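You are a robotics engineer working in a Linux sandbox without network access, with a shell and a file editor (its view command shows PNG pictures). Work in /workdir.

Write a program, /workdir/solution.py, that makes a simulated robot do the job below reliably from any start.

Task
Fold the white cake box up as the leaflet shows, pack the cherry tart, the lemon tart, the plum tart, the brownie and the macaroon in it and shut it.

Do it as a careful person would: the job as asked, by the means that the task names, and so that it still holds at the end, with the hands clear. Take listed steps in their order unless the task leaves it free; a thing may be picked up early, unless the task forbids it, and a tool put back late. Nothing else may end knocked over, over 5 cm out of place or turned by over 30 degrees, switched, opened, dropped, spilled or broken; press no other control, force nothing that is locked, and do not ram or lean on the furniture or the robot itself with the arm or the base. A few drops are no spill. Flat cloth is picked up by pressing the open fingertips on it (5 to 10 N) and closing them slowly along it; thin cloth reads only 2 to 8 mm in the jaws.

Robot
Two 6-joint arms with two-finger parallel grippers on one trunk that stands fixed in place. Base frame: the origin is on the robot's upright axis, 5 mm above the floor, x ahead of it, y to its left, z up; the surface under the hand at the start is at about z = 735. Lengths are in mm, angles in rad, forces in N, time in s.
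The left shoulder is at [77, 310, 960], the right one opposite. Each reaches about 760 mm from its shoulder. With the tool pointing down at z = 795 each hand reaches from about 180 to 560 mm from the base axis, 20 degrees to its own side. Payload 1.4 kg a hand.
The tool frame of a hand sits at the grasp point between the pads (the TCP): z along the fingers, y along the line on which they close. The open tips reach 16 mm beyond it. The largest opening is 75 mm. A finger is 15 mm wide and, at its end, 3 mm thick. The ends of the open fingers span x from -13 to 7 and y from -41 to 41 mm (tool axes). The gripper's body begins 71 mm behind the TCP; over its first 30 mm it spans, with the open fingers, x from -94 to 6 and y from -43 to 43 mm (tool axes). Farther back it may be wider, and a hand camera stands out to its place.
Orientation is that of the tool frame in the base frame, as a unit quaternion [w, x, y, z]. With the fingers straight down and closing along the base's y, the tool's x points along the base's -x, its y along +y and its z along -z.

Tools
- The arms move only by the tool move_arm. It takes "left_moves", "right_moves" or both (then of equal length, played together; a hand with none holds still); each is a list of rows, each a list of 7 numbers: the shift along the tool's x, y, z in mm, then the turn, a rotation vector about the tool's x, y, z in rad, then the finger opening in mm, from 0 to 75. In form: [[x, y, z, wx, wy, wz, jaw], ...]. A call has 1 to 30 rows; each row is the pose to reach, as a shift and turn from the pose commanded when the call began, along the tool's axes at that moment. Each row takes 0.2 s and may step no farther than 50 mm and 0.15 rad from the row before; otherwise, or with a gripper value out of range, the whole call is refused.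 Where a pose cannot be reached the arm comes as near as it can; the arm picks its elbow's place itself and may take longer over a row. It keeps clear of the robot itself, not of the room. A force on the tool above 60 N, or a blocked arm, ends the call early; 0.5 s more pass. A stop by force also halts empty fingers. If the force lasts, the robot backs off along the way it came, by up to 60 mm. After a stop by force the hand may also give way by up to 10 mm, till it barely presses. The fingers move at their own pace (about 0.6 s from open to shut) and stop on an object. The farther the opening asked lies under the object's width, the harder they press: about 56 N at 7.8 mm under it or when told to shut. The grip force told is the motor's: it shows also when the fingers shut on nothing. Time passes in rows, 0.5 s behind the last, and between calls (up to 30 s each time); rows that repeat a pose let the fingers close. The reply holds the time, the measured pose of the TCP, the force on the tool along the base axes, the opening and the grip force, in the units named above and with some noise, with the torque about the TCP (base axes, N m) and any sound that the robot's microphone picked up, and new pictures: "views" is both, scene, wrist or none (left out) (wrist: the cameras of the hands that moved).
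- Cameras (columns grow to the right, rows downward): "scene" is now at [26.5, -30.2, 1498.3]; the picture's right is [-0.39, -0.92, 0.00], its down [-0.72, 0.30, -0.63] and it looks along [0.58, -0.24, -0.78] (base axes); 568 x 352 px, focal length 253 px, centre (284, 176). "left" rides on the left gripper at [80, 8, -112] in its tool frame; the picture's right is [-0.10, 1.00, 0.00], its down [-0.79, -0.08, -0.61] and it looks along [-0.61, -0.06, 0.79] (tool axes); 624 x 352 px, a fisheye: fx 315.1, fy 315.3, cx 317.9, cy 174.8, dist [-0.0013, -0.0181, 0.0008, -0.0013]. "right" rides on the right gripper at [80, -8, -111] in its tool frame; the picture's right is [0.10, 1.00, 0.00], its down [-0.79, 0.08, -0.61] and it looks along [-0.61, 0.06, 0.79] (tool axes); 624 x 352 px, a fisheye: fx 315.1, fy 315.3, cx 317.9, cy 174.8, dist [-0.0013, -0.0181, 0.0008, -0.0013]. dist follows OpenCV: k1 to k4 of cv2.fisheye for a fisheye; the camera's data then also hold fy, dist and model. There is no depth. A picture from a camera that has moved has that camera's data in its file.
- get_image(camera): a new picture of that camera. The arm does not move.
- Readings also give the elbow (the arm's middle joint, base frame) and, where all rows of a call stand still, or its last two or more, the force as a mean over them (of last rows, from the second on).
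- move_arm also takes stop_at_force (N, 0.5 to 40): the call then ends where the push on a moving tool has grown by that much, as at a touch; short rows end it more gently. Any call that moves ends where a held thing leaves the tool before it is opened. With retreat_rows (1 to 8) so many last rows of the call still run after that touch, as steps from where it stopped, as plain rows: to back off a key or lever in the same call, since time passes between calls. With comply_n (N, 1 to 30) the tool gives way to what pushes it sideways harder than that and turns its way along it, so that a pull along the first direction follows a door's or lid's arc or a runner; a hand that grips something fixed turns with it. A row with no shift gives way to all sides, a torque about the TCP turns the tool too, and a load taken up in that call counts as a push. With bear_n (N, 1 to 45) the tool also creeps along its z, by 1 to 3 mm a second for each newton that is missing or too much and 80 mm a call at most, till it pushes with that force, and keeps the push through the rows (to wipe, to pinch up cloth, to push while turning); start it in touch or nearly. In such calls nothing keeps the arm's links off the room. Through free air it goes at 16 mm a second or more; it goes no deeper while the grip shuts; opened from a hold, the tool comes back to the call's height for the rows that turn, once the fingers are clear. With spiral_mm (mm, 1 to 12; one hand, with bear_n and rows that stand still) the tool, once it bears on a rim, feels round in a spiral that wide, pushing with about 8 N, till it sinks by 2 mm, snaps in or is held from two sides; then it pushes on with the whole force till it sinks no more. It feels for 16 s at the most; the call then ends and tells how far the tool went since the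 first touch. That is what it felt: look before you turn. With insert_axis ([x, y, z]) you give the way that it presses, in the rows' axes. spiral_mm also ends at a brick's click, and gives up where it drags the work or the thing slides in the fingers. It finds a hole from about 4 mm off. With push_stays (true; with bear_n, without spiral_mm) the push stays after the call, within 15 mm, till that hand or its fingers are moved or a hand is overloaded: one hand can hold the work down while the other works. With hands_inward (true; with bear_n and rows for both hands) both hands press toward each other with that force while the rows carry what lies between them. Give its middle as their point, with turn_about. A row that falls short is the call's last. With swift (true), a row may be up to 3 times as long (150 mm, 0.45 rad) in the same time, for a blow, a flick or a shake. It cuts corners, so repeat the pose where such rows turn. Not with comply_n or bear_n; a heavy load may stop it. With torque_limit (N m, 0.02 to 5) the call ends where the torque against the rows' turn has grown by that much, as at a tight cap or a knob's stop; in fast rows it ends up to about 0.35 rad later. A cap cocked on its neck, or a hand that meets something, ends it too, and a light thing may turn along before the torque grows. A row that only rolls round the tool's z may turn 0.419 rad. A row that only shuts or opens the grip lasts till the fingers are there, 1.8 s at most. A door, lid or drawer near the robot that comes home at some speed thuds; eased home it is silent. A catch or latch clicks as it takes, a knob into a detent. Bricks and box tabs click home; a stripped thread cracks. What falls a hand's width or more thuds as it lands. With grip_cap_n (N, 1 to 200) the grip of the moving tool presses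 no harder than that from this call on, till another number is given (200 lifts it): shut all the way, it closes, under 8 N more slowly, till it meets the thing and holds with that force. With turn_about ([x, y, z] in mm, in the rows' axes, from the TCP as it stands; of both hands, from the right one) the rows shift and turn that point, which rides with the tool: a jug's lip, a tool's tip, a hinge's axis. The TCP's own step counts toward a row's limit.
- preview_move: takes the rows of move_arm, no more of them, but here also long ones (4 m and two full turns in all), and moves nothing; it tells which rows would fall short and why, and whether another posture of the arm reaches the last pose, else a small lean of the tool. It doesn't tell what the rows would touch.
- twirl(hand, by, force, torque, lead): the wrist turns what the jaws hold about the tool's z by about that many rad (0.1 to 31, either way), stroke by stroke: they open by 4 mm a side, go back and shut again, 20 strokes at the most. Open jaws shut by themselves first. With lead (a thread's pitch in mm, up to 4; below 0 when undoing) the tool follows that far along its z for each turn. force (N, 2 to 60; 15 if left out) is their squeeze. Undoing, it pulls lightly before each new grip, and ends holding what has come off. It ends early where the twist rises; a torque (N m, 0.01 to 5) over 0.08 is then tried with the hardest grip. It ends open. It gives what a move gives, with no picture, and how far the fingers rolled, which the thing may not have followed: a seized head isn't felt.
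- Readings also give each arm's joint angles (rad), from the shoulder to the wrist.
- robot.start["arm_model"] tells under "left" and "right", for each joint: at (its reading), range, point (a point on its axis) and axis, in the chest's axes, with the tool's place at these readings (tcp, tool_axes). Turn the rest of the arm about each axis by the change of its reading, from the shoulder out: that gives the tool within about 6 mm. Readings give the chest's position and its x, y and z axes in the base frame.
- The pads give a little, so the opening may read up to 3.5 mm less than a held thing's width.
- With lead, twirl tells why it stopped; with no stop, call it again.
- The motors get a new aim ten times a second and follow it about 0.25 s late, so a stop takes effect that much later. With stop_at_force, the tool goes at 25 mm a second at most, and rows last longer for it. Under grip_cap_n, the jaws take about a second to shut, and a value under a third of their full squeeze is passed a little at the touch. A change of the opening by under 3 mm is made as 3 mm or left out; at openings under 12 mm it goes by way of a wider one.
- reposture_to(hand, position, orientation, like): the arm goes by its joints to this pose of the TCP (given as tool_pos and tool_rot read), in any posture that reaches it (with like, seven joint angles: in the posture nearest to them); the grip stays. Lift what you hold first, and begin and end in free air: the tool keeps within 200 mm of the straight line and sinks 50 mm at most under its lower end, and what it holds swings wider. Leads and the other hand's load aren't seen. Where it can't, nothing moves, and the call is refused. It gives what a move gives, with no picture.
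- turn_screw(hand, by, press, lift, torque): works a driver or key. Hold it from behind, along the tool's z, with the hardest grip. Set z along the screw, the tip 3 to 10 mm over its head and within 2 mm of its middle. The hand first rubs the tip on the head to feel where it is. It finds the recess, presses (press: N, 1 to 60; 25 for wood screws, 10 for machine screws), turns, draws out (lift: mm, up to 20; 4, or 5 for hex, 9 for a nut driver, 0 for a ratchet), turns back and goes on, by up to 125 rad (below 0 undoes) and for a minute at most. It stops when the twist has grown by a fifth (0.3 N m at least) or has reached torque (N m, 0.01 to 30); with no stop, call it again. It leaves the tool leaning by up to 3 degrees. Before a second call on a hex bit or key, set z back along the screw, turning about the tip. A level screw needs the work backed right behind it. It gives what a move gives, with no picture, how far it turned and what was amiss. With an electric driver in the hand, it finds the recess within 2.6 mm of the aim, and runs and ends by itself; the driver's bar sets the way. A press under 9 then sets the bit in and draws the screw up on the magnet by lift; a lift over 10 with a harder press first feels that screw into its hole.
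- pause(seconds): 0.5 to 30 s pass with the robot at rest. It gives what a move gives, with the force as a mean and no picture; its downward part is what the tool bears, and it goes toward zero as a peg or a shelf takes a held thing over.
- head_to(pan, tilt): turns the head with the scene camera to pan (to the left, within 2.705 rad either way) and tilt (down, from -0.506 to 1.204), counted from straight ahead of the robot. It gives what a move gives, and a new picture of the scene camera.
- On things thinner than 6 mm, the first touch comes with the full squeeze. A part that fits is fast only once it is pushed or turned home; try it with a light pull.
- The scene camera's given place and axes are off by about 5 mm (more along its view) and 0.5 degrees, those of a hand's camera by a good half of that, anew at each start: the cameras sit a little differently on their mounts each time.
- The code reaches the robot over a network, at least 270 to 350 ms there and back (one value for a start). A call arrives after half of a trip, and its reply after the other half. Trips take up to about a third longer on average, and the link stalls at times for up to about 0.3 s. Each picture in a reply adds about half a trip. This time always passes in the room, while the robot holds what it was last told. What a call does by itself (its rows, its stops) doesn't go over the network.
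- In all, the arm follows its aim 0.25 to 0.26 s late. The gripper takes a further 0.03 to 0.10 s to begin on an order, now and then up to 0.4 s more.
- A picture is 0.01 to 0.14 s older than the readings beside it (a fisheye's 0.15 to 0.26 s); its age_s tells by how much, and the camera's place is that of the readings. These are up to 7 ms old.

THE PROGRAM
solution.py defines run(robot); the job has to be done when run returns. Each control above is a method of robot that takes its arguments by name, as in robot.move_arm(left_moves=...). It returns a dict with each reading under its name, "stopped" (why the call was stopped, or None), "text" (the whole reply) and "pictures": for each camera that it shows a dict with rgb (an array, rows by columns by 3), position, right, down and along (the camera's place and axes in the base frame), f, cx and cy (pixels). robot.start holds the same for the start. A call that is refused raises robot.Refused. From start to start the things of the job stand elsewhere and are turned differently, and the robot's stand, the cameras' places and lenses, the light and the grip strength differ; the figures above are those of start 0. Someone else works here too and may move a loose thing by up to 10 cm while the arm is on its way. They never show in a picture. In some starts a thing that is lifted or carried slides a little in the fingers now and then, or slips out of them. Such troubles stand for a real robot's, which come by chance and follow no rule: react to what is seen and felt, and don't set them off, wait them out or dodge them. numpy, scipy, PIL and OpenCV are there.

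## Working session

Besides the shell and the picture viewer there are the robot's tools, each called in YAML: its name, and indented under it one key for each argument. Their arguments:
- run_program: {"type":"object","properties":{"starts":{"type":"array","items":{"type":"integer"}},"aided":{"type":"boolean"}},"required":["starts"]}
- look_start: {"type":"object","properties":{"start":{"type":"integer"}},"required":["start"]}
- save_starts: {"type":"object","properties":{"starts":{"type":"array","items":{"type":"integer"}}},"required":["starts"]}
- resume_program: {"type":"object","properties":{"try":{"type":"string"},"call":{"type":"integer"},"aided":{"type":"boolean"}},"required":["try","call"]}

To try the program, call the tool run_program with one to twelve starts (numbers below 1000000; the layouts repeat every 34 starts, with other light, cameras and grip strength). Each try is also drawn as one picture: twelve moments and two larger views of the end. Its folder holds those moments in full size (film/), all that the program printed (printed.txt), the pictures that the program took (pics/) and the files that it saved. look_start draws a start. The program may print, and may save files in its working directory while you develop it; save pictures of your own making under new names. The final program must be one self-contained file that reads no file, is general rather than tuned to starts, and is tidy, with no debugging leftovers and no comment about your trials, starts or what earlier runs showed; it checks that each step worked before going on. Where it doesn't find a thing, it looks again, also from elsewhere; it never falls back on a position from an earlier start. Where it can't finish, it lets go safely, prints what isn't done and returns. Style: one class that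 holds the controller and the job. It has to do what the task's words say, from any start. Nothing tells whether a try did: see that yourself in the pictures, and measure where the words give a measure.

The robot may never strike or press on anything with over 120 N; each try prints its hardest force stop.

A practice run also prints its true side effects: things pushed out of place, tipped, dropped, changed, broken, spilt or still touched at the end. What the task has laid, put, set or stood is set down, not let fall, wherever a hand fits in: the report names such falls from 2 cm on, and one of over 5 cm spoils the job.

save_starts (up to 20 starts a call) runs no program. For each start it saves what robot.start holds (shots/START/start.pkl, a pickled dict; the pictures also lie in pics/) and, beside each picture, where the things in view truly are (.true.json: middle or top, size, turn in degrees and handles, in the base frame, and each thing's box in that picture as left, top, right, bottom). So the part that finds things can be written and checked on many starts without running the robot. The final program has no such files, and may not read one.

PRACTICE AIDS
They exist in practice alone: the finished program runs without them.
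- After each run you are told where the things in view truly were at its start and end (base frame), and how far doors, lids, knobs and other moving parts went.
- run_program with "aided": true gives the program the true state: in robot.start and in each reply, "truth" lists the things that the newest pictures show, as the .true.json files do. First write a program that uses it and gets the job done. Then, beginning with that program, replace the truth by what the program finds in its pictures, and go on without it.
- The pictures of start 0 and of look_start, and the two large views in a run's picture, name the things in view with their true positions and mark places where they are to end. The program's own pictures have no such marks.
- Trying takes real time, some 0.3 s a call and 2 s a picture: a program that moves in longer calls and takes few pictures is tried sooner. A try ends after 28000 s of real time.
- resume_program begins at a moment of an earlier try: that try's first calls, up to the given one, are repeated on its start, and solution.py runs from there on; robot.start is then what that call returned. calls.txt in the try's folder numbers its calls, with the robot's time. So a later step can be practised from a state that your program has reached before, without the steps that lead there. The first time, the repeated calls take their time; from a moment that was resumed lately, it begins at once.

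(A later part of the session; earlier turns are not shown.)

```bash
cd /workdir/dev; ls; wc -l p*.py dbg.py; cat mk.sh; cat p8_job.py
```

```text
an1.py
an2.py
an3.py
an4.py
an5.py
an6.py
an7.py
an8.py
an_arms.py
base0.py
bx.py
c.py
cam.py
dbg.py
e_dent.py
e_dr.py
e_ear.py
e_ear2.py
e_flat.py
e_grip.py
e_grip2.py
e_grip3.py
e_grip4.py
e_grip5.py
e_l0.py
e_l1.py
e_mu.py
e_part.py
e_pr.py
e_roll.py
e_shut.py
e_sq.py
e_stub.py
e_var.py
e_x.py
earsim.py
ed.py
en.py
er.py
exp.py
exp1.py
exp_arms.py
exp_click.py
exp_horn.py
exp_lift.py
exp_lift2.py
exp_pack.py
exp_roll.py
exp_shut.py
exp_stroke.py
exp_stroke2.py
exp_tuck.py
fake.py
fk.sh
fl.py
fs.py
ga.py
gp.py
gq.py
gr.py
gs.py
gv.py
gw.py
jt.py
kin.py
lib.py
logs.py
lp.py
ls.py
ls2.py
mac.py
map.py
mk.sh
mont.py
mv.py
nt.sh
old
old_p1.txt
ortho.py
ov.py
p0_head.py
p1_arm.py
p2_see.py
p3_survey.py
p4_fold.py
p5_plan.py
p6_pack.py
p7_shut.py
p8_job.py
part.sh
pd.py
pd2.py
pd3.py
pl.py
pr.py
pt.py
reach.py
rl.py
sk.py
sm.sh
sq.sh
st_bend.py
st_first.py
t_.py
t_col.py
t_drag.py
t_far.py
t_find.py
t_first.py
t_inner.py
t_like.py
t_near.py
t_pack.py
t_press.py
t_roll.py
t_roll2.py
t_see.py
t_shut.py
t_tex.py
t_x.py
tab.py
tab2.py
tips.py
tk.py
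tp.py
tr.py
truetip.py
vis.py
zoom.py
   324 p0_head.py
   328 p1_arm.py
   286 p2_see.py
   114 p3_survey.py
   565 p4_fold.py
   208 p5_plan.py
   262 p6_pack.py
   139 p7_shut.py
    79 p8_job.py
    20 pd.py
    43 pd2.py
    17 pd3.py
    10 pl.py
    16 pr.py
    12 pt.py
   112 dbg.py
  2535 total
#!/bin/bash
# mk.sh [expfile] [run folder, call number to resume after]
cd /workdir; cat dev/p[0-9]*_*.py dev/dbg.py > dev/lib.py; cat dev/lib.py ${1:-dev/exp.py} > solution.py
if [ -n "$2" ]; then python3 - "$2" "$3" >> solution.py <<'P'
import sys,pickle,base64,zlib
L=pickle.load(open(sys.argv[1]+'/log.pkl','rb')); e=[e for _,_,e in L if e and e['n']==int(sys.argv[2])+1][0]
print('STATE=%r'%base64.b64encode(zlib.compress(pickle.dumps(e['pre']))))
P
fi
python3 -c "import solution"

    # ------------------------------------------------------------------ the job

    def steps(self):
        def flap(what, name):
            return Step(what, [name], partial(self.flap_stance, name), partial(self.fold_flap, name))

        def ear(what, name):
            return Step(f'fold the {what} ear in', [PANELS[name][0], name], partial(self.ear_stances, name), partial(self.fold_ear, name))

        def side(what, pick):
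            return Step(what, ['sideR', 'sideL'], partial(self.side_stance, pick), lambda choice: self.fold_flap(*choice))

        return [side('fold one side up', max), side('fold the other side up', min),
                ear('right back', 'bearR'), ear('left back', 'bearL'), ear('right front', 'fearR'), ear('left front', 'fearL'),
                flap('crease the top of the front wall', 'top'), flap('fold the front wall up', 'front'),
                Step('roll the inner wall over and lock its tabs', ['front', 'inner'], self.roll_stances, self.double_wall),
                flap('fold the right wing in', 'wingR'), flap('fold the left wing in', 'wingL'), flap('fold the flap in', 'flap'),
                Step('fold the back wall up', ['back'], self.raise_stances, self.raise_back),
                Step('bring the box to where it can be shut', [], self.shut_stances, lambda _: None),
                *(Step(f'pack the {kind}', [], partial(self.pack_stances, kind), partial(self.pack, kind)) for kind in PASTRIES),
                Step('shut the lid', ['back', 'lid', 'flap'], self.shut_stances, self.shut)]

    def let_go(self):
        """Takes both hands off the work and parks them. Returns those that could not be parked."""
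        hands = sorted(HANDS, key=lambda each: np.linalg.norm(self.goal[each].push[:3]))
        for hand in hands * 3:
            if hand in hands:
                with suppress(Trouble, self.robot.Refused):
                    self.lift_off(hand)
                    hands.remove(hand)
        return hands

    def look_again(self, creases):
        """Finds how the box is after a failure: from the head while no arm hides it, then from one hand after the other."""
        with suppress(Trouble):
            reply = self.call('get_image', camera='scene')
            self.see(reply, *creases)
            if self.lid_level(30) and self.pastries_show(reply):
                self.loosen(40, 8, back=(47, 8), lid=(30, 10))
                self.see(reply, *creases, highest=70)
        for hand in sorted(self.calibrated or ['right'], reverse=self.failures % 2):
            with suppress(Trouble):
                return self.see(self.travel(hand, self.vantage(hand, self.x[:3], 290), 75., hold=2, views='both'), *creases)
            self.park(hand)
        raise Trouble('the box is not seen as it should be')

    def attempt(self, steps):
        """Does the first of the steps, with further tries if it fails. Tells whether it is done."""
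        for self.failures in range(TRIES):
            try:
                if self.failures:
                    self.look_again(steps[0].creases)
                steps[0].do(self.make_room(steps))
                return True
            except (Trouble, self.robot.Refused) as trouble:
                self.failed(steps[0].what, trouble)
        return False

    def failed(self, what, trouble):
        print(f'A try to {what} failed: {trouble}.')
        self.let_go()

    def work(self):
        try:
            self.survey()
        except (Trouble, self.robot.Refused) as trouble:
            print(f'Nothing is done: {trouble}.')
        else:
            try:
                self.draw_board()
            except (Trouble, self.robot.Refused) as trouble:
                self.failed('draw the board nearer', trouble)
            steps = self.steps()
            while steps and self.attempt(steps):
                steps.pop(0)
            print(f'Not done: {", ".join(step.what for step in steps)}.' if steps else 'The box is folded, packed and shut.')
        for hand in self.let_go():
            print(f'The {hand} hand could not be parked.')
```

```bash
cd /workdir/dev; cat p6_pack.py; cat dbg.py
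```

```text
    # ------------------------------------------------------------------ finding the pastries

    def learn_white(self, view):
        """Notes the colour in which a camera shows the empty floor of the box."""
        floor = apply(self.box(), self.skin['floor'])[None, :, :2]
        rgb, shown = self.from_above(view, floor, self.x[2] + CARD)
        if shown.mean() > .3:
            self.white.setdefault(view[0], np.median(rgb[shown], 0))

    @staticmethod
    def mottling(brightness):
        """From 0 where a close picture is as smooth as the board to 1 where it is as mottled as the macaroon."""
        grain = np.abs(cv2.GaussianBlur(brightness, (0, 0), 1.3) - cv2.GaussianBlur(brightness, (0, 0), 2.6))
        grain = cv2.medianBlur(np.clip(4000 * grain, 0, 255).astype(np.uint8), 15)
        return np.interp(cv2.erode(grain, cv2.getStructuringElement(cv2.MORPH_ELLIPSE, (15, 15))), (28, 45), (0, 1))

    def looks(self, view, kind):
        """For each pixel its colour, and how much that is like a pastry's: from -1 to 1, and 0 where it is hidden."""
        name, picture, _, mask = view
        red, green, blue = np.log((cv2.GaussianBlur(picture['rgb'].astype(np.float32), (0, 0), .7) + 8) / (self.white[name] + 8)).T
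        colour = np.array([red - green, green - blue, (red + green + blue) / 3]).T
        odds = {each: (1 + (((colour - mean) / spread) ** 2).sum(2) / 12) ** -7.5 / np.prod(spread)
                for each, (mean, spread) in COLOURS.items()}
        own = odds[kind] + sum(odds[each] for each in IN_GLARE.get(kind, ())) / 2
        if kind == 'macaroon' and name != 'scene':
            own = own + self.mottling(colour[..., 2]) * (odds['board'] + odds['crust'])
        likeness = (2 * own / (sum(odds.values()) + .02) - 1) * (1 - mask)
        return np.dstack([colour, np.pad(likeness[1:-1, 1:-1], 1)]).astype(np.float32)

    def spot(self, view, kind, places):
        """How well a pastry shows at the best of the places (x, y, z, yaw), and that place made exact."""
        looks, camera = self.looks(view, kind), self.camera(*view[:2])

        def pixels(points):
            return project(view[1], apply(inverse(camera), points))

        def merits(spots, near):
            face = PASTRIES[kind].face @ about(UP, near[3]).T
            rim = face[ConvexHull(pixels(near[:3] + face), qhull_options='QJ').vertices]
            rim, middle = finer([*rim, rim[0]], 32 // len(rim) or 1)[1:], (rim.max(0) + rim.min(0)) / 2
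            rings = np.array([sample(looks, pixels(spots[:, None] + middle + scale * (rim - middle)))
                              for scale in (.35, .7, .86, .95, 1.05, 1.14, 1.3, 1.6)])
            patch = (rings[:4, ..., 3] - rings[4:, ..., 3]).mean((0, 2)) / 2
            edge = np.linalg.norm((rings[3] - rings[4]) * [2, 2, 1, 0], axis=2)
            return patch * (.6 + .8 * (edge / (edge + .5)).mean(1))

        likeness = sample(cv2.blur(looks[..., 3], (5, 5)), pixels(places[None, :, :3] + PASTRIES[kind].face.mean(0)))[0]
        places = places[np.argsort(-likeness)[:1500]]
        best = places[merits(places[:, :3], np.median(places[:30], 0)).argmax()]
        axes = np.array([[1, 0, 0], [0, 1, 0], 3 * unit(best[:3] + 15 * UP - camera[:3, 3]) * (view[0] != 'scene')])
        level, shifts = best[2], np.array(list(product((0, -1, 1, -2, 2), repeat=3))) @ axes
        for size in (3, 1.5, 1.5, .7):
            spots, trials = best[:3] + size * shifts, []
            for turn in range(-4, 5) if kind == 'brownie' else [0]:
                near = best + [0, 0, 0, 3.5 * size * turn]
                merit = merits(spots, near) - ((spots[:, 2] - level) / 30) ** 2
                trials.append((merit.max(), np.r_[spots[merit.argmax()], near[3]]))
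            merit, best = max(trials, key=lambda trial: trial[0])
        return merit, best

    def contents(self):
        """Points all over the pastries that are in the box."""
        return apply(self.box(), np.vstack([np.zeros((0, 3)), *self.packed.values()]))

    @staticmethod
    def pastry_points(kind, place):
        return apply(pose(about(UP, place[3]), place[:3]), filled(PASTRIES[kind].body))

    def in_box(self, places):
        return np.all(np.abs((places[..., :2] - self.x[:2]) @ self.box()[:2, :2]) < PANELS['floor'][3][1], -1)

    def stowed(self, kind, place):
        """Whether a pastry lies where the lid's wings and flap will pass it. At the last try anywhere in the box has to do."""
        points = apply(inverse(self.box()), self.pastry_points(kind, place))
        return inside(UNDER_LID, points).all() or self.failures == TRIES - 1 and self.in_box(place)

    def note_pastry(self, kind, place):
        self.loose.pop(kind, None)
        if self.stowed(kind, place):
            self.packed[kind] = apply(inverse(self.box()), self.pastry_points(kind, place))
        else:
            self.loose[kind] = place

    def find_pastries(self, view):
        """Looks all over the table for the pastries that are not yet known to be in the box."""
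        level = self.x[2] + np.where(self.in_box(GRID), CARD, BOARD * self.board)
        places, self.loose = np.dstack([GRID, level, 0 * level])[::2, ::2][self.table[::2, ::2] > 0], {}
        for kind in PASTRIES:
            if kind not in self.packed:
                taken = np.vstack([self.contents(), *(self.pastry_points(*item) for item in self.loose.items())])
                merit, place = self.spot(view, kind, places[cdist(places[:, :2], taken[::3, :2]).min(1, initial=99) > 12])
                if merit > .17:
                    self.note_pastry(kind, place)

    def find_near(self, hand, reply, kind, place):
        """Finds a pastry exactly in a hand's picture, close to where it should be."""
        places = np.array([[dx, dy, 0, 0] for dx, dy in product(range(-36, 37, 4), repeat=2)]) + place
        merit, found = self.spot(self.views({hand: reply['pictures'][hand]})[0], kind, places)
        if merit < .19 or np.linalg.norm(found[:2] - place[:2]) > 25:
            raise Trouble(f'the {kind} is not where it was')
        self.note_pastry(kind, found)

    # ------------------------------------------------------------------ packing

    @staticmethod
    def gripping(grasp, height, jaw):
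        R = about(UP, grasp.heading) @ about([0, 1, 0], -grasp.pitch) @ np.diag([-1., 1, -1])
        point = np.add(grasp[:3], [*polar(-grasp.short, grasp.heading), grasp.waist + grasp.pitch / 12 + height])
        return Way(pose(R, point) @ pose(p=5 * UP - TIP), float(jaw))

    def carrying(self, start, end, jaw):
        """Waypoints that take a held pastry up from one grasp and across to above another."""
        return [self.gripping(Grasp(*grasp)._replace(z=self.x[2] + CARRY), 0, jaw) for grasp in np.linspace(start, end, 7)]

    @staticmethod
    def grasps(hand, place, step, manner):
        """Grasps at a place (x, y, z, yaw), a step apart in heading; those that point away from the shoulder first."""
        out = place[:3] - SHOULDER[hand]
        natural = np.degrees(np.arctan2(out[1], out[0]))
        turns = np.arange(-180, 180, step) + (place[3] - natural) % step
        return [Grasp(*place[:3], natural + turn, *manner) for turn in sorted(turns, key=abs) if abs(turn) < 110]

    def grasp_room(self, hand, grasp, jaw, points, table):
        """The room for a hand at a pastry. Little has to do, and at a pinch the hand may graze what lies about."""
        ways = [self.gripping(grasp, height, jaw) for height in (0, 25, 55)]
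        least = min(apply(ways[0].pose, np.vstack(BODY))[:, 2].min() - table, *(self.ease(hand, way) for way in ways))
        for way in ways:
            if least > -5:
                least = min(least, self.clearance(hand, way, points, PARKED[OTHER[hand]]))
        return 1 + (3.5 if least > 0 else .2) * least

    def berth(self, hand, kind):
        """The next free place in the box: the corners, from the one farthest from the hand's shoulder, then the middle."""
        berths = apply(self.box(), np.insert(np.multiply(BERTHS, (.9 if kind == 'brownie' else 1., 1)), 2, CARD, 1))
        berths[:4] = berths[np.argsort(-np.linalg.norm(berths[:4] - SHOULDER[hand], axis=1))]
        return berths[cdist(berths[:, :2], self.contents()[:, :2]).min(1, initial=27).argmax()]

    def pack_stances(self, kind, hands=HANDS, shift=np.zeros(3)):
        """The hand, its grasp of a pastry where that lies, and its grasp where it sets it down in the box.

        The shift tells how far from where the head saw them the things round the pastry lie for the hand.
        A hand that leans far sees the pastry badly, so that counts as too little room if moving the box could spare it.
        """
        if kind not in self.loose or self.stowed(kind, self.loose[kind]):
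            return AMPLE, None
        place, width, chosen, upright = self.loose[kind], PASTRIES[kind].width, {}, []
        board = np.insert(GRID[self.board & (np.linalg.norm(GRID + shift[:2] - place[:2], axis=2) > 60)][::5], 2, self.x[2] + BOARD, 1)
        points = np.vstack([self.scenery['standing'], self.box_points(), self.contents(), board,
                            *(self.pastry_points(*item) for item in self.loose.items() if item[0] != kind)])
        points = points[points[:, 2] > self.x[2] + 6]

        def room(option):
            hand, (pitch, short) = option
            manner = pitch, short, PASTRIES[kind].waist
            least, start = self.roomiest(self.grasps(hand, place, 90 if kind == 'brownie' else 15, manner),
                                         lambda grasp: self.grasp_room(hand, grasp, width + 24, points + shift, self.x[2] + shift[2]))
            if least < 0:
                return least

            def end_room(end):
                own = self.grasp_room(hand, end, width + 12, points, self.x[2])
                return own if own < 0 else min(own, 3.5 * self.room(hand, self.carrying(start, end, width), points))

            own, end = self.roomiest(self.grasps(hand, np.r_[self.berth(hand, kind), 0], 15, (min(pitch, 48), *manner[1:])), end_room)
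            chosen[option] = (hand, start, end)
            upright.append(pitch < 50 and least > 3 * ENOUGH)
            return min(least, own, ENOUGH - 1 if pitch > 50 and any(upright) else own)

        hands = sorted(hands, key=lambda hand: np.linalg.norm(place[:3] - SHOULDER[hand]))
        least, option = self.roomiest([*product(hands, product((25, 35, 15, 44, 5), [0])),
                                       *product(hands, [(52, 0), (59, 0), (59, 6), (59, 11)])], room)
        return least, chosen.get(option)

    def set_jaws(self, hand, jaw, rows, grip=2.5):
        """Moves the jaws with a light grip while the arm stands still."""
        way = self.goal[hand] = self.goal[hand]._replace(jaw=float(jaw))
        if self.call('move_arm', grip_cap_n=grip, **{hand + '_moves': [[0.] * 6 + [way.jaw]] * rows})['stopped']:
            self.note_halt(HANDS)
            self.move(**{hand: [way]})

    def holds(self, hand, force=.4):
        """Whether a pastry keeps the jaws from shutting, or presses back on them."""
        return self.reading[hand + '_gripper_width'] > 18 and (not self.goal[hand].jaw or self.reading[hand + '_grasp_force'] > force)

    def close_on(self, hand, kind, way):
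        """Brings the open jaws exactly to a waypoint round a pastry, and shuts them till they just hold it.

        Jaws that shut in one go overshoot, so they close on a brittle pastry step by step. As they make
        no small moves, each step goes by way of a wider opening.
        """
        aim = way.pose
        for _ in range(3):
            self.move(**{hand: [way._replace(pose=aim)]}, speed=80, hold=1)
            error = gap(self.tool(hand), way.pose)[:3]
            if np.linalg.norm(error) < 1.6:
                break
            aim = pose(p=np.clip(.8 * error, -4, 4)) @ aim
            if self.solve(hand, aim) is None:
                break
        if PASTRIES[kind].brittle:
            for jaw in PASTRIES[kind].width - np.arange(-.5, 9, .4):
                self.set_jaws(hand, jaw + 4.5, 2)
                self.set_jaws(hand, jaw, 4)
                if self.holds(hand, 1.5):
                    break
        else:
            self.set_jaws(hand, 0, 10, 1 + .3 * self.failures)
        if not self.holds(hand):
            raise Trouble(f'the jaws did not close on the {kind}')

    def take(self, kind):
        """Looks at a pastry with one hand, from ever closer, and grips it. Returns the hand and the grasps, as pack_stances does."""
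        hands, seen = HANDS, self.loose[kind][:3].copy()
        for looks in range(6):
            room, choice = self.pack_stances(kind, hands, self.loose[kind][:3] - seen)
            if room < 0 or choice is None:
                raise Trouble(f'no hand gets at the {kind}')
            hand, start, _ = choice
            at = partial(self.gripping, start, jaw=PASTRIES[kind].width + 24)
            hands, above = [hand], at(max(30 if looks else 50, start.pitch))
            off = np.linalg.norm(gap(self.goal[hand].pose, above.pose) * [1, 1, 1, 40, 40, 40])
            if looks > 1 and off < 6 * looks:
                self.move(**{hand: [above]}, speed=80)
                self.close_on(hand, kind, at(0))
                return choice
            self.calibrate(hand)
            self.park(OTHER[hand])
            reply = self.move(**{hand: [above] if off < 45 else self.route(hand, above.pose, above.jaw)}, hold=2, views='wrist')
            self.find_near(hand, reply, kind, np.r_[self.loose[kind][:2], seen[2], self.loose[kind][3]])
        raise Trouble(f'the {kind} keeps moving')

    def set_down(self, hand, kind, grasp):
        at, jaw = partial(self.gripping, grasp), self.goal[hand].jaw
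        self.move(**{hand: [self.carrying(grasp, grasp, jaw)[0], at(10, jaw), at(-2, jaw)._replace(speed=25)]}, speed=80, hold=1)
        jaw = PASTRIES[kind].width + 12
        return self.move(**{hand: [at(0, jaw)] * 6 + [at(40, jaw), at(52, 70)]}, speed=80, hold=2, views='wrist')

    def pack(self, kind, _):
        """Takes a pastry from wherever it lies now and sets it down in the box."""
        self.park(*HANDS)
        reply = self.call('get_image', camera='scene')
        self.see(reply)
        self.find_pastries(self.views(reply['pictures'])[0])
        if kind in self.loose:
            hand, start, end = self.take(kind)
            berth, across = apply(inverse(self.box()), end[:3]), self.carrying(start, end, self.goal[hand].jaw)
            reply = self.move(**{hand: across}, speed=110, hold=2, views='both')
            if not self.holds(hand):
                raise Trouble(f'the {kind} slipped out of the jaws')
            try:
                self.see(reply)
                if np.linalg.norm(apply(self.box(), berth) - end[:3]) > 25:
                    raise Trouble('the box has moved')
            except Trouble:
                self.move(**{hand: across[::-1]}, speed=110)
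                self.set_down(hand, kind, start)
                raise
            end = Grasp(*apply(self.box(), berth), *end[3:])
            self.find_near(hand, self.set_down(hand, kind, end), kind, np.array(end[:4]))
        if kind not in self.packed:
            raise Trouble(f'the {kind} is not seen well inside the box')
import pickle, time, sys, copy, traceback
np.set_printoptions(precision=1,suppress=True,linewidth=220)
TN={'right front ear':'fearR','left front ear':'fearL','right back ear':'bearR','left back ear':'bearL','right side':'sideR','left side':'sideL','front wall':'front','wall top':'top','inner wall':'inner','back wall':'back','lid':'lid','lid flap':'flap','right lid wing':'wingR','left lid wing':'wingL'}
def FAKE(s): return type(s.robot).__name__=='Fake'
def short(c):
    if isinstance(c,Stance): return f'{c.hand[0]}{c.flip:+d}/{c.along:.0f}/{c.pitch}'
    if callable(c): return c.__name__[:5]
    if isinstance(c,(tuple,list)): return '('+' '.join(map(short,c))+')'
    return f'{c:.0f}' if isinstance(c,float) else str(c)
class Dev(CakeBoxPacker):
    def __init__(s,robot):
        s.log=[]; s.truth={}; s.tt={}; s.ncall=0; s.lines=[]; s.left=None
        super().__init__(robot)
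        if 'STATE' in globals():
            import base64,zlib; st=pickle.loads(zlib.decompress(base64.b64decode(STATE))); s.__dict__.update(st); s.goal={h:Way(*g) for h,g in s.goal.items()}; s.reading.update(robot.start if not FAKE(s) else {})
        s.rims=s.rim_points(s.clicks>1); s.note(robot.start); s.log.append(('start',robot.start,None))
    def say(s,*a):
        s.lines.append(f'{s.ncall:3d} '+' '.join(map(str,a)))
    def state(s):
        d={k:copy.deepcopy(v) if k not in('table','free','scenery','board') else v for k,v in s.__dict__.items() if k not in('robot','log','rims','skin','hulls','goal','reading','lines') and not callable(v)}
        d['goal']={h:tuple(g) for h,g in s.goal.items()}; d['reading']={k:v for k,v in s.reading.items() if k not in('pictures','truth','text')}; return d
    def note(s,r):
        for t in r.get('truth',[]):
            n=t['name'].replace('white cake box ',''); n=TN.get(n,n); s.truth[n]=t; s.tt[n]=s.ncall
    def call(s,name,**a):
        pre=s.state(); r=super().call(name,**a); s.ncall+=1; s.note(r)
        stack=[f.name for f in traceback.extract_stack()[:-1] if f.name not in('move','call','travel','<lambda>')]
        s.log.append((name,r,dict(pre=pre,n=s.ncall,args=a,tag='/'.join(stack[-3:]))))
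        for l in r['text'].split('\n'):
            if ('reach' in l or 'heard' in l) and not r['stopped']: s.say('!!',l[:150],stack[-1])
        if r['stopped']: s.say('!!',r['stopped'][:75],stack[-1])
        return r
    def errors(s):
        b=s.truth.get('white cake box'); out=''
        if s.tt.get('white cake box')==s.ncall:
            e=s.x[:3]+[0,0,1.5]-b['centre']; y=np.degrees(wrapped(s.x[5]-np.radians(b['yaw'])))
            if abs(e).max()>4.5 or abs(y)>1.5 or b['tilt']: out+=f" ERR box{e} {y:.1f} t{b['tilt']}"
        for n in NAMES[1:]:
            if s.tt.get(n)==s.ncall and abs(s.truth[n]['now']-s.angle(n))>(5 if n not in('top','inner') else 8): out+=f" ERR {n} {s.angle(n):.0f}/{s.truth[n]['now']:.0f}"
        return out
    def see(s,reply,*changed,**kw):
        if FAKE(s):
            if s.angle('inner')>70: s.clicks=2
            if changed in(('back','lid'),('lid',)): s.loosen(back=(88,1),lid=(93,1))
            if changed==('lid','flap') and s.angle('lid')>70: s.loosen(flap=(90,1))
            return np.ones((2,len(NAMES)))*30
        s.log[-1][2]['see']=(s.x.copy(),s.P.copy(),changed,dict(s.mount)); was=s.x[PLACE]
        t=super().see(reply,*changed,**kw); d=s.x[PLACE]-was; d[2]=np.degrees(d[2]); e=s.errors(); q=t[0].sum()/t[1].sum()
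        if changed or e or q<.72 or abs(d).max()>5: s.say('  see',f'{q:.2f}',*(f'{n}={s.angle(n):.0f}' for n in changed),f'moved {d}' if abs(d).max()>3 else '',e)
        return t
    def bend(s,name,st,*a):
        r=super().bend(name,st,*a); s.say(f"  bend {name} plan {r[0]:.0f} jaw {s.goal[st.hand].jaw:.0f} w {s.reading[st.hand+'_gripper_width']:.0f} g {s.reading[st.hand+'_grasp_force']}"); return r
    def prise(s,name,st,*a):
        r=super().prise(name,st,*a); s.say(f"  bend {name} plan {r[0]:.0f} lift {s.reading[st.hand+'_gripper_width']:.0f} {s.reading[st.hand+'_grasp_force']}"); return r
    def unbend(s,h,*a):
        d=gap(s.tool(h),s.goal[h].pose)[:3]@a[0].args[0][:3,1]; abs(d)>12 and s.say(f'  drift {d:.0f}'); return super().unbend(h,*a)
    def level_on(s,h,make,axis):
        n=len(s.log); t=super().level_on(h,make,axis); s.say(f'  level {t:.1f} P{-make(0).push[2]:.0f}'+'*'*int(s.slippery),','.join(f"{10*axis@r[h+'_moment']:.0f}" for _,r,_ in s.log[n:])); return t
    def find_fingertips(s,h,p):
        ok=super().find_fingertips(h,p); s.say('  tips',h,ok,s.mount[h]); return ok
    def make_room(s,steps):
        s.left=len(steps) if steps[0].what else s.left; t=time.process_time(); c=super().make_room(steps); s.say(steps[0].what.upper(),short(c),f'room {steps[0].plan()[0]:.0f} cpu {time.process_time()-t:.0f}'); return c
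    def slide(s,target):
        s.say('SLIDE',s.x[PLACE]*[1,1,57.3],'->',target*[1,1,57.3]); super().slide(target)
    def drag(s,step):
        a=s.x[PLACE]; super().drag(step); s.say('DRAG',a*[1,1,57.3],'->',s.x[PLACE]*[1,1,57.3])
    def draw_board(s):
        if s.left: return
        a=GRID[s.board].mean(0); n=s.ncall; super().draw_board(); s.ncall>n and s.say('BOARD',a,'->',GRID[s.board].mean(0))
    def close_on(s,h,kind,way):
        n=s.ncall; super().close_on(h,kind,way); s.say('  grip',s.ncall-n,f'{s.goal[h].jaw:.1f}',s.reading[h+'_gripper_width'],s.reading[h+'_grasp_force'])
    def slide_grip(s,path):
        g,p=super().slide_grip(path); len(path)>2 and s.say('  grip',short(g),len(p),'of',len(path)); return g,p
    def failed(s,step,t):
        s.say('FAIL',str(t)[:110],[f'{f.name}:{f.lineno}' for f in traceback.extract_tb(t.__traceback__)][1:]); s.let_go()
    def note_pastry(s,kind,place):
        super().note_pastry(kind,place); t=s.truth.get(kind)
        if t and s.tt[kind]==s.ncall and not FAKE(s) and s.ncall>8:
            e=place-[*t['centre'][:2],t['foot_top_z'][0],t['yaw']]; e[3]=(e[3]+45)%90-45 if kind=='brownie' else 0
            if abs(e[:3]).max()>18 or traceback.extract_stack()[-2].name=='find_near': s.say('  ',kind,'in' if kind in s.packed else 'at',place[:2].round(),'err',e.round(),'tilt',t['tilt'])
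    def find_near(s,hand,reply,kind,place):
        if FAKE(s): return s.note_pastry(kind,place)
        super().find_near(hand,reply,kind,place)
    def find_pastries(s,view):
        if not(FAKE(s) and s.ncall>4): super().find_pastries(view)
    def survey(s):
        if 'STATE' not in globals(): super().survey()
    def steps(s): return super().steps()[-(s.left or 99):]
    def overlay(s,name,pic,x=None,k=2):
        x=s.x if x is None else x; mask=s.hidden(name,pic)
        im=cv2.resize(pic['rgb'],None,fx=k,fy=k,interpolation=cv2.INTER_CUBIC)
        cs,_=cv2.findContours(cv2.resize(mask.astype(np.uint8),None,fx=k,fy=k),cv2.RETR_LIST,cv2.CHAIN_APPROX_NONE); cv2.drawContours(im,cs,-1,(0,0,255),1)
        idx,P,uv,n,w=s.view_of_rims(name,pic,mask,x)
        if len(idx):
            way,st=s.edges_near(s.whiteness(pic),mask,uv,n,3)
            for p,g in zip(uv,(st>.2)&(abs(way)<1.5)): cv2.circle(im,tuple(int(v) for v in (p+.5)*k),1,(0,255,0) if g else (255,0,0),-1)
        return im
    def save(s):
        open('notes.txt','w').write('\n'.join(s.lines)+'\n')
        if not FAKE(s): s.log.append(('end',{},dict(pre=s.state(),n=s.ncall+1))); pickle.dump(s.log,open('log.pkl','wb'))
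def run(robot):
    s=getattr(robot,'Dev',Dev)(robot) if type(robot).__name__=='Fake' else Dev(robot)
    try: exp(s)
    except Exception as e: s.say('EXC',repr(e),[f'{f.name}:{f.lineno}' for f in traceback.extract_tb(e.__traceback__)][2:])
    s.say('END t',round(s.reading['t']),'cpu',round(time.process_time())); s.save(); return s
WATCH=('front','top','inner','fearR','fearL','sideR','sideL')
def rep(s,h,cr,*names):
    if FAKE(s) or not s.truth: return
    F=inverse(s.crease(cr)); T=F@s.tool(h); r=s.reading; w=r[h+'_gripper_width']; j=w/2+1.2
    s.say(sorted(apply(T,TIP+[[0,j,0],[0,-j,0]])[:,1:].round().astype(int).tolist()),round(np.degrees(np.arctan2(T[1,2],-T[2,2]))),'F',(F[:3,:3]@r[h+'_ft_force']).round(),'w',w,'g',r[h+'_grasp_force'],[round(s.truth[k]['now']) if s.tt.get(k)==s.ncall else '-' for k in names],s.truth['white cake box']['centre'],s.truth['white cake box']['tilt'],tab(s) if 'inner' in names else '')
def tab(s):
    a=np.radians(np.cumsum([s.truth[k]['now'] for k in WATCH[:3]])); L=np.array([41.2,6.8,41.7]); return f'tab {-86.5-L@np.cos(a):.1f}/{1.5+L@np.sin(a):.1f}'
```

```bash
cd /workdir/dev; ./nt.sh 175_151 215 275; python3 gw.py 175_151; echo; ./nt.sh 175_158 235 300; python3 gw.py 175_158; echo;  python3 gw.py 175_147
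```

```text
215 cherry tart at [503. 169.] err [-6. -4. -8. 0.] tilt 0
220 grip 4 0.0 43.2 0.6
221 see 0.80 ERR flap 60/54
223 cherry tart in [437. -205.] err [-7. -8. -2. 0.] tilt 0
223 PACK THE LEMON TART (left (438 121 759 -30 35 0 10) (342 -218 750 -90 35 0 10)) room 26 cpu 0
226 see 0.88 ERR flap 59/54
227 lemon tart at [434. 125.] err [-10. -1. -4. 0.] tilt 0
228 lemon tart at [437. 124.] err [-7. -2. -6. 0.] tilt 0
233 grip 4 0.0 43.2 0.8
234 !! stopped in row 12 (left hand): the held thing left the tool; the commanded pack
235 FAIL the lemon tart slipped out of the jaws ['pack:2075']
244 PACK THE LEMON TART (right (437 124 755 60 25 0 10) (428 -134 749 15 25 0 10)) room 27 cpu 0
247 lemon tart at [413. 0.] err [-4. -2. -3. 0.] tilt 0
248 lemon tart at [415. 0.] err [-2. -2. -3. 0.] tilt 0
253 grip 4 0.0 43.2 0.6
256 lemon tart in [428. -135.] err [-8. -1. -4. 0.] tilt 0
256 PACK THE PLUM TART (left (374 74 758 -30 35 0 10) (342 -217 750 -90 35 0 10)) room 27 cpu 0
259 plum tart at [372. 76.] err [-8. -2. -5. 0.] tilt 0
260 plum tart at [373. 75.] err [-7. -3. -6. 0.] tilt 0
264 grip 3 0.0 43.2 0.9
267 plum tart in [343. -218.] err [-10. -5. -1. 0.] tilt 0
267 PACK THE BROWNIE (left (434 209 759 29 25 0 11) (338 -147 750 -60 25 0 11)) room 30 cpu 0
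271 brownie at [429. 210.] err [-7. -2. -9. -1.] tilt 0
272 brownie at [431. 206.] err [-5. -6. -10. -1.] tilt 0
275 grip 2 0.0 34.9 0.8
== 175_151
220jaws 0.0>43.2:0.6 | 221pack 0.0>43.2:0.7 | 222down 0.0>39.6:2.9 |
233jaws 0.0>43.2:0.8 | 234pack 0.0>15.1:0.2* | 235pack 0.0>0.0:0.0 | 253jaws 0.0>43.2:0.6 | 254pack 0.0>34.6:5.0 | 255down 0.0>34.6:4.7 |
264jaws 0.0>43.2:0.9 | 265pack 0.0>43.2:0.2 | 266down 0.0>43.2:0.8 |
275jaws 0.0>34.9:0.8 | 276pack 0.0>29.9:3.0 | 277down 0.0>29.9:3.6 |
286jaws 42.5>41.0:0.6 | 288jaws 42.1>41.0:0.5 | 290jaws 41.7>42.1:0.0 | 292jaws 41.3>40.3:2.1 | 293pack 41.3>40.3:1.9 | 294down 41.3>40.3:2.1 |


238 grip 3 0.0 43.4 1.9
239 see 0.59 
241 lemon tart in [461. -44.] err [-4. 3. -5. 0.] tilt 0
241 PACK THE PLUM TART (right (274 330 747 75 44 0 10) (364 -53 738 15 44 0 10)) room 21 cpu 1
245 plum tart at [279. 353.] err [-3. 27. -4. 0.] tilt 0
246 plum tart at [284. 364.] err [2. 38. -7. 0.] tilt 0
251 grip 4 0.0 37.3 1.4
252 !! stopped in row 4 (right hand): the held thing left the tool; the commanded pack
253 FAIL the plum tart slipped out of the jaws ['pack:2075']
262 PACK THE PLUM TART (left (284 364 743 60 15 0 10) (370 -123 738 -90 15 0 10)) room 21 cpu 3
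266 FAIL the plum tart is not where it was ['pack:2071', 'take:2055', 'find_near:2388', 'find_near:1926']
271 PACK THE PLUM TART (right (274 323 747 90 44 0 10) (364 -52 738 120 44 0 10)) room 26 cpu 2
275 FAIL the plum tart is not where it was ['pack:2071', 'take:2055', 'find_near:2388', 'find_near:1926']
280 PACK THE PLUM TART (right (274 323 747 90 44 0 10) (364 -52 738 120 44 0 10)) room 26 cpu 3
284 FAIL the plum tart is not where it was ['pack:2071', 'take:2055', 'find_near:2388', 'find_near:1926']
287 END t 1210 cpu 154
== 175_158
226jaws 0.0>44.1:0.7 | 227pack 0.0>44.1:1.1 | 228down 0.0>44.3:2.1 |
238jaws 0.0>43.4:1.9 | 239pack 0.0>43.4:1.1 | 240down 0.0>43.4:1.9 |
251jaws 0.0>37.3:1.4 | 252pack 0.0>12.1:0.1* | 253pack 0.0>0.0:0.1 |

== 175_147
239jaws 0.0>44.8:0.7 | 240pack 0.0>44.8:0.9 | 241down 0.0>40.3:13.6 |
250jaws 0.0>45.1:0.3 | 251pack 0.0>17.0:0.0* | 252pack 0.0>0.0:9.7 | 273jaws 0.0>41.8:4.1 | 274pack 0.0>41.8:3.9 | 275down 0.0>41.8:3.4 |
285jaws 0.0>45.1:0.7 | 286pack 0.0>45.1:1.0 | 287down 0.0>45.1:0.4 |
296jaws 0.0>39.2:1.9 | 297pack 0.0>39.2:2.4 | 298down 0.0>39.6:2.2 |
308jaws 42.5>40.7:0.0 | 310jaws 42.1>40.7:0.1 | 312jaws 41.7>40.0:0.4 | 314jaws 41.3>42.2:0.0 | 316jaws 40.9>39.2:1.3 | 318jaws 40.5>41.4:0.0 | 320jaws 40.1>38.9:2.1 | 321pack 40.1>38.9:2.6 | 322down 40.1>38.9:3.1 |
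```

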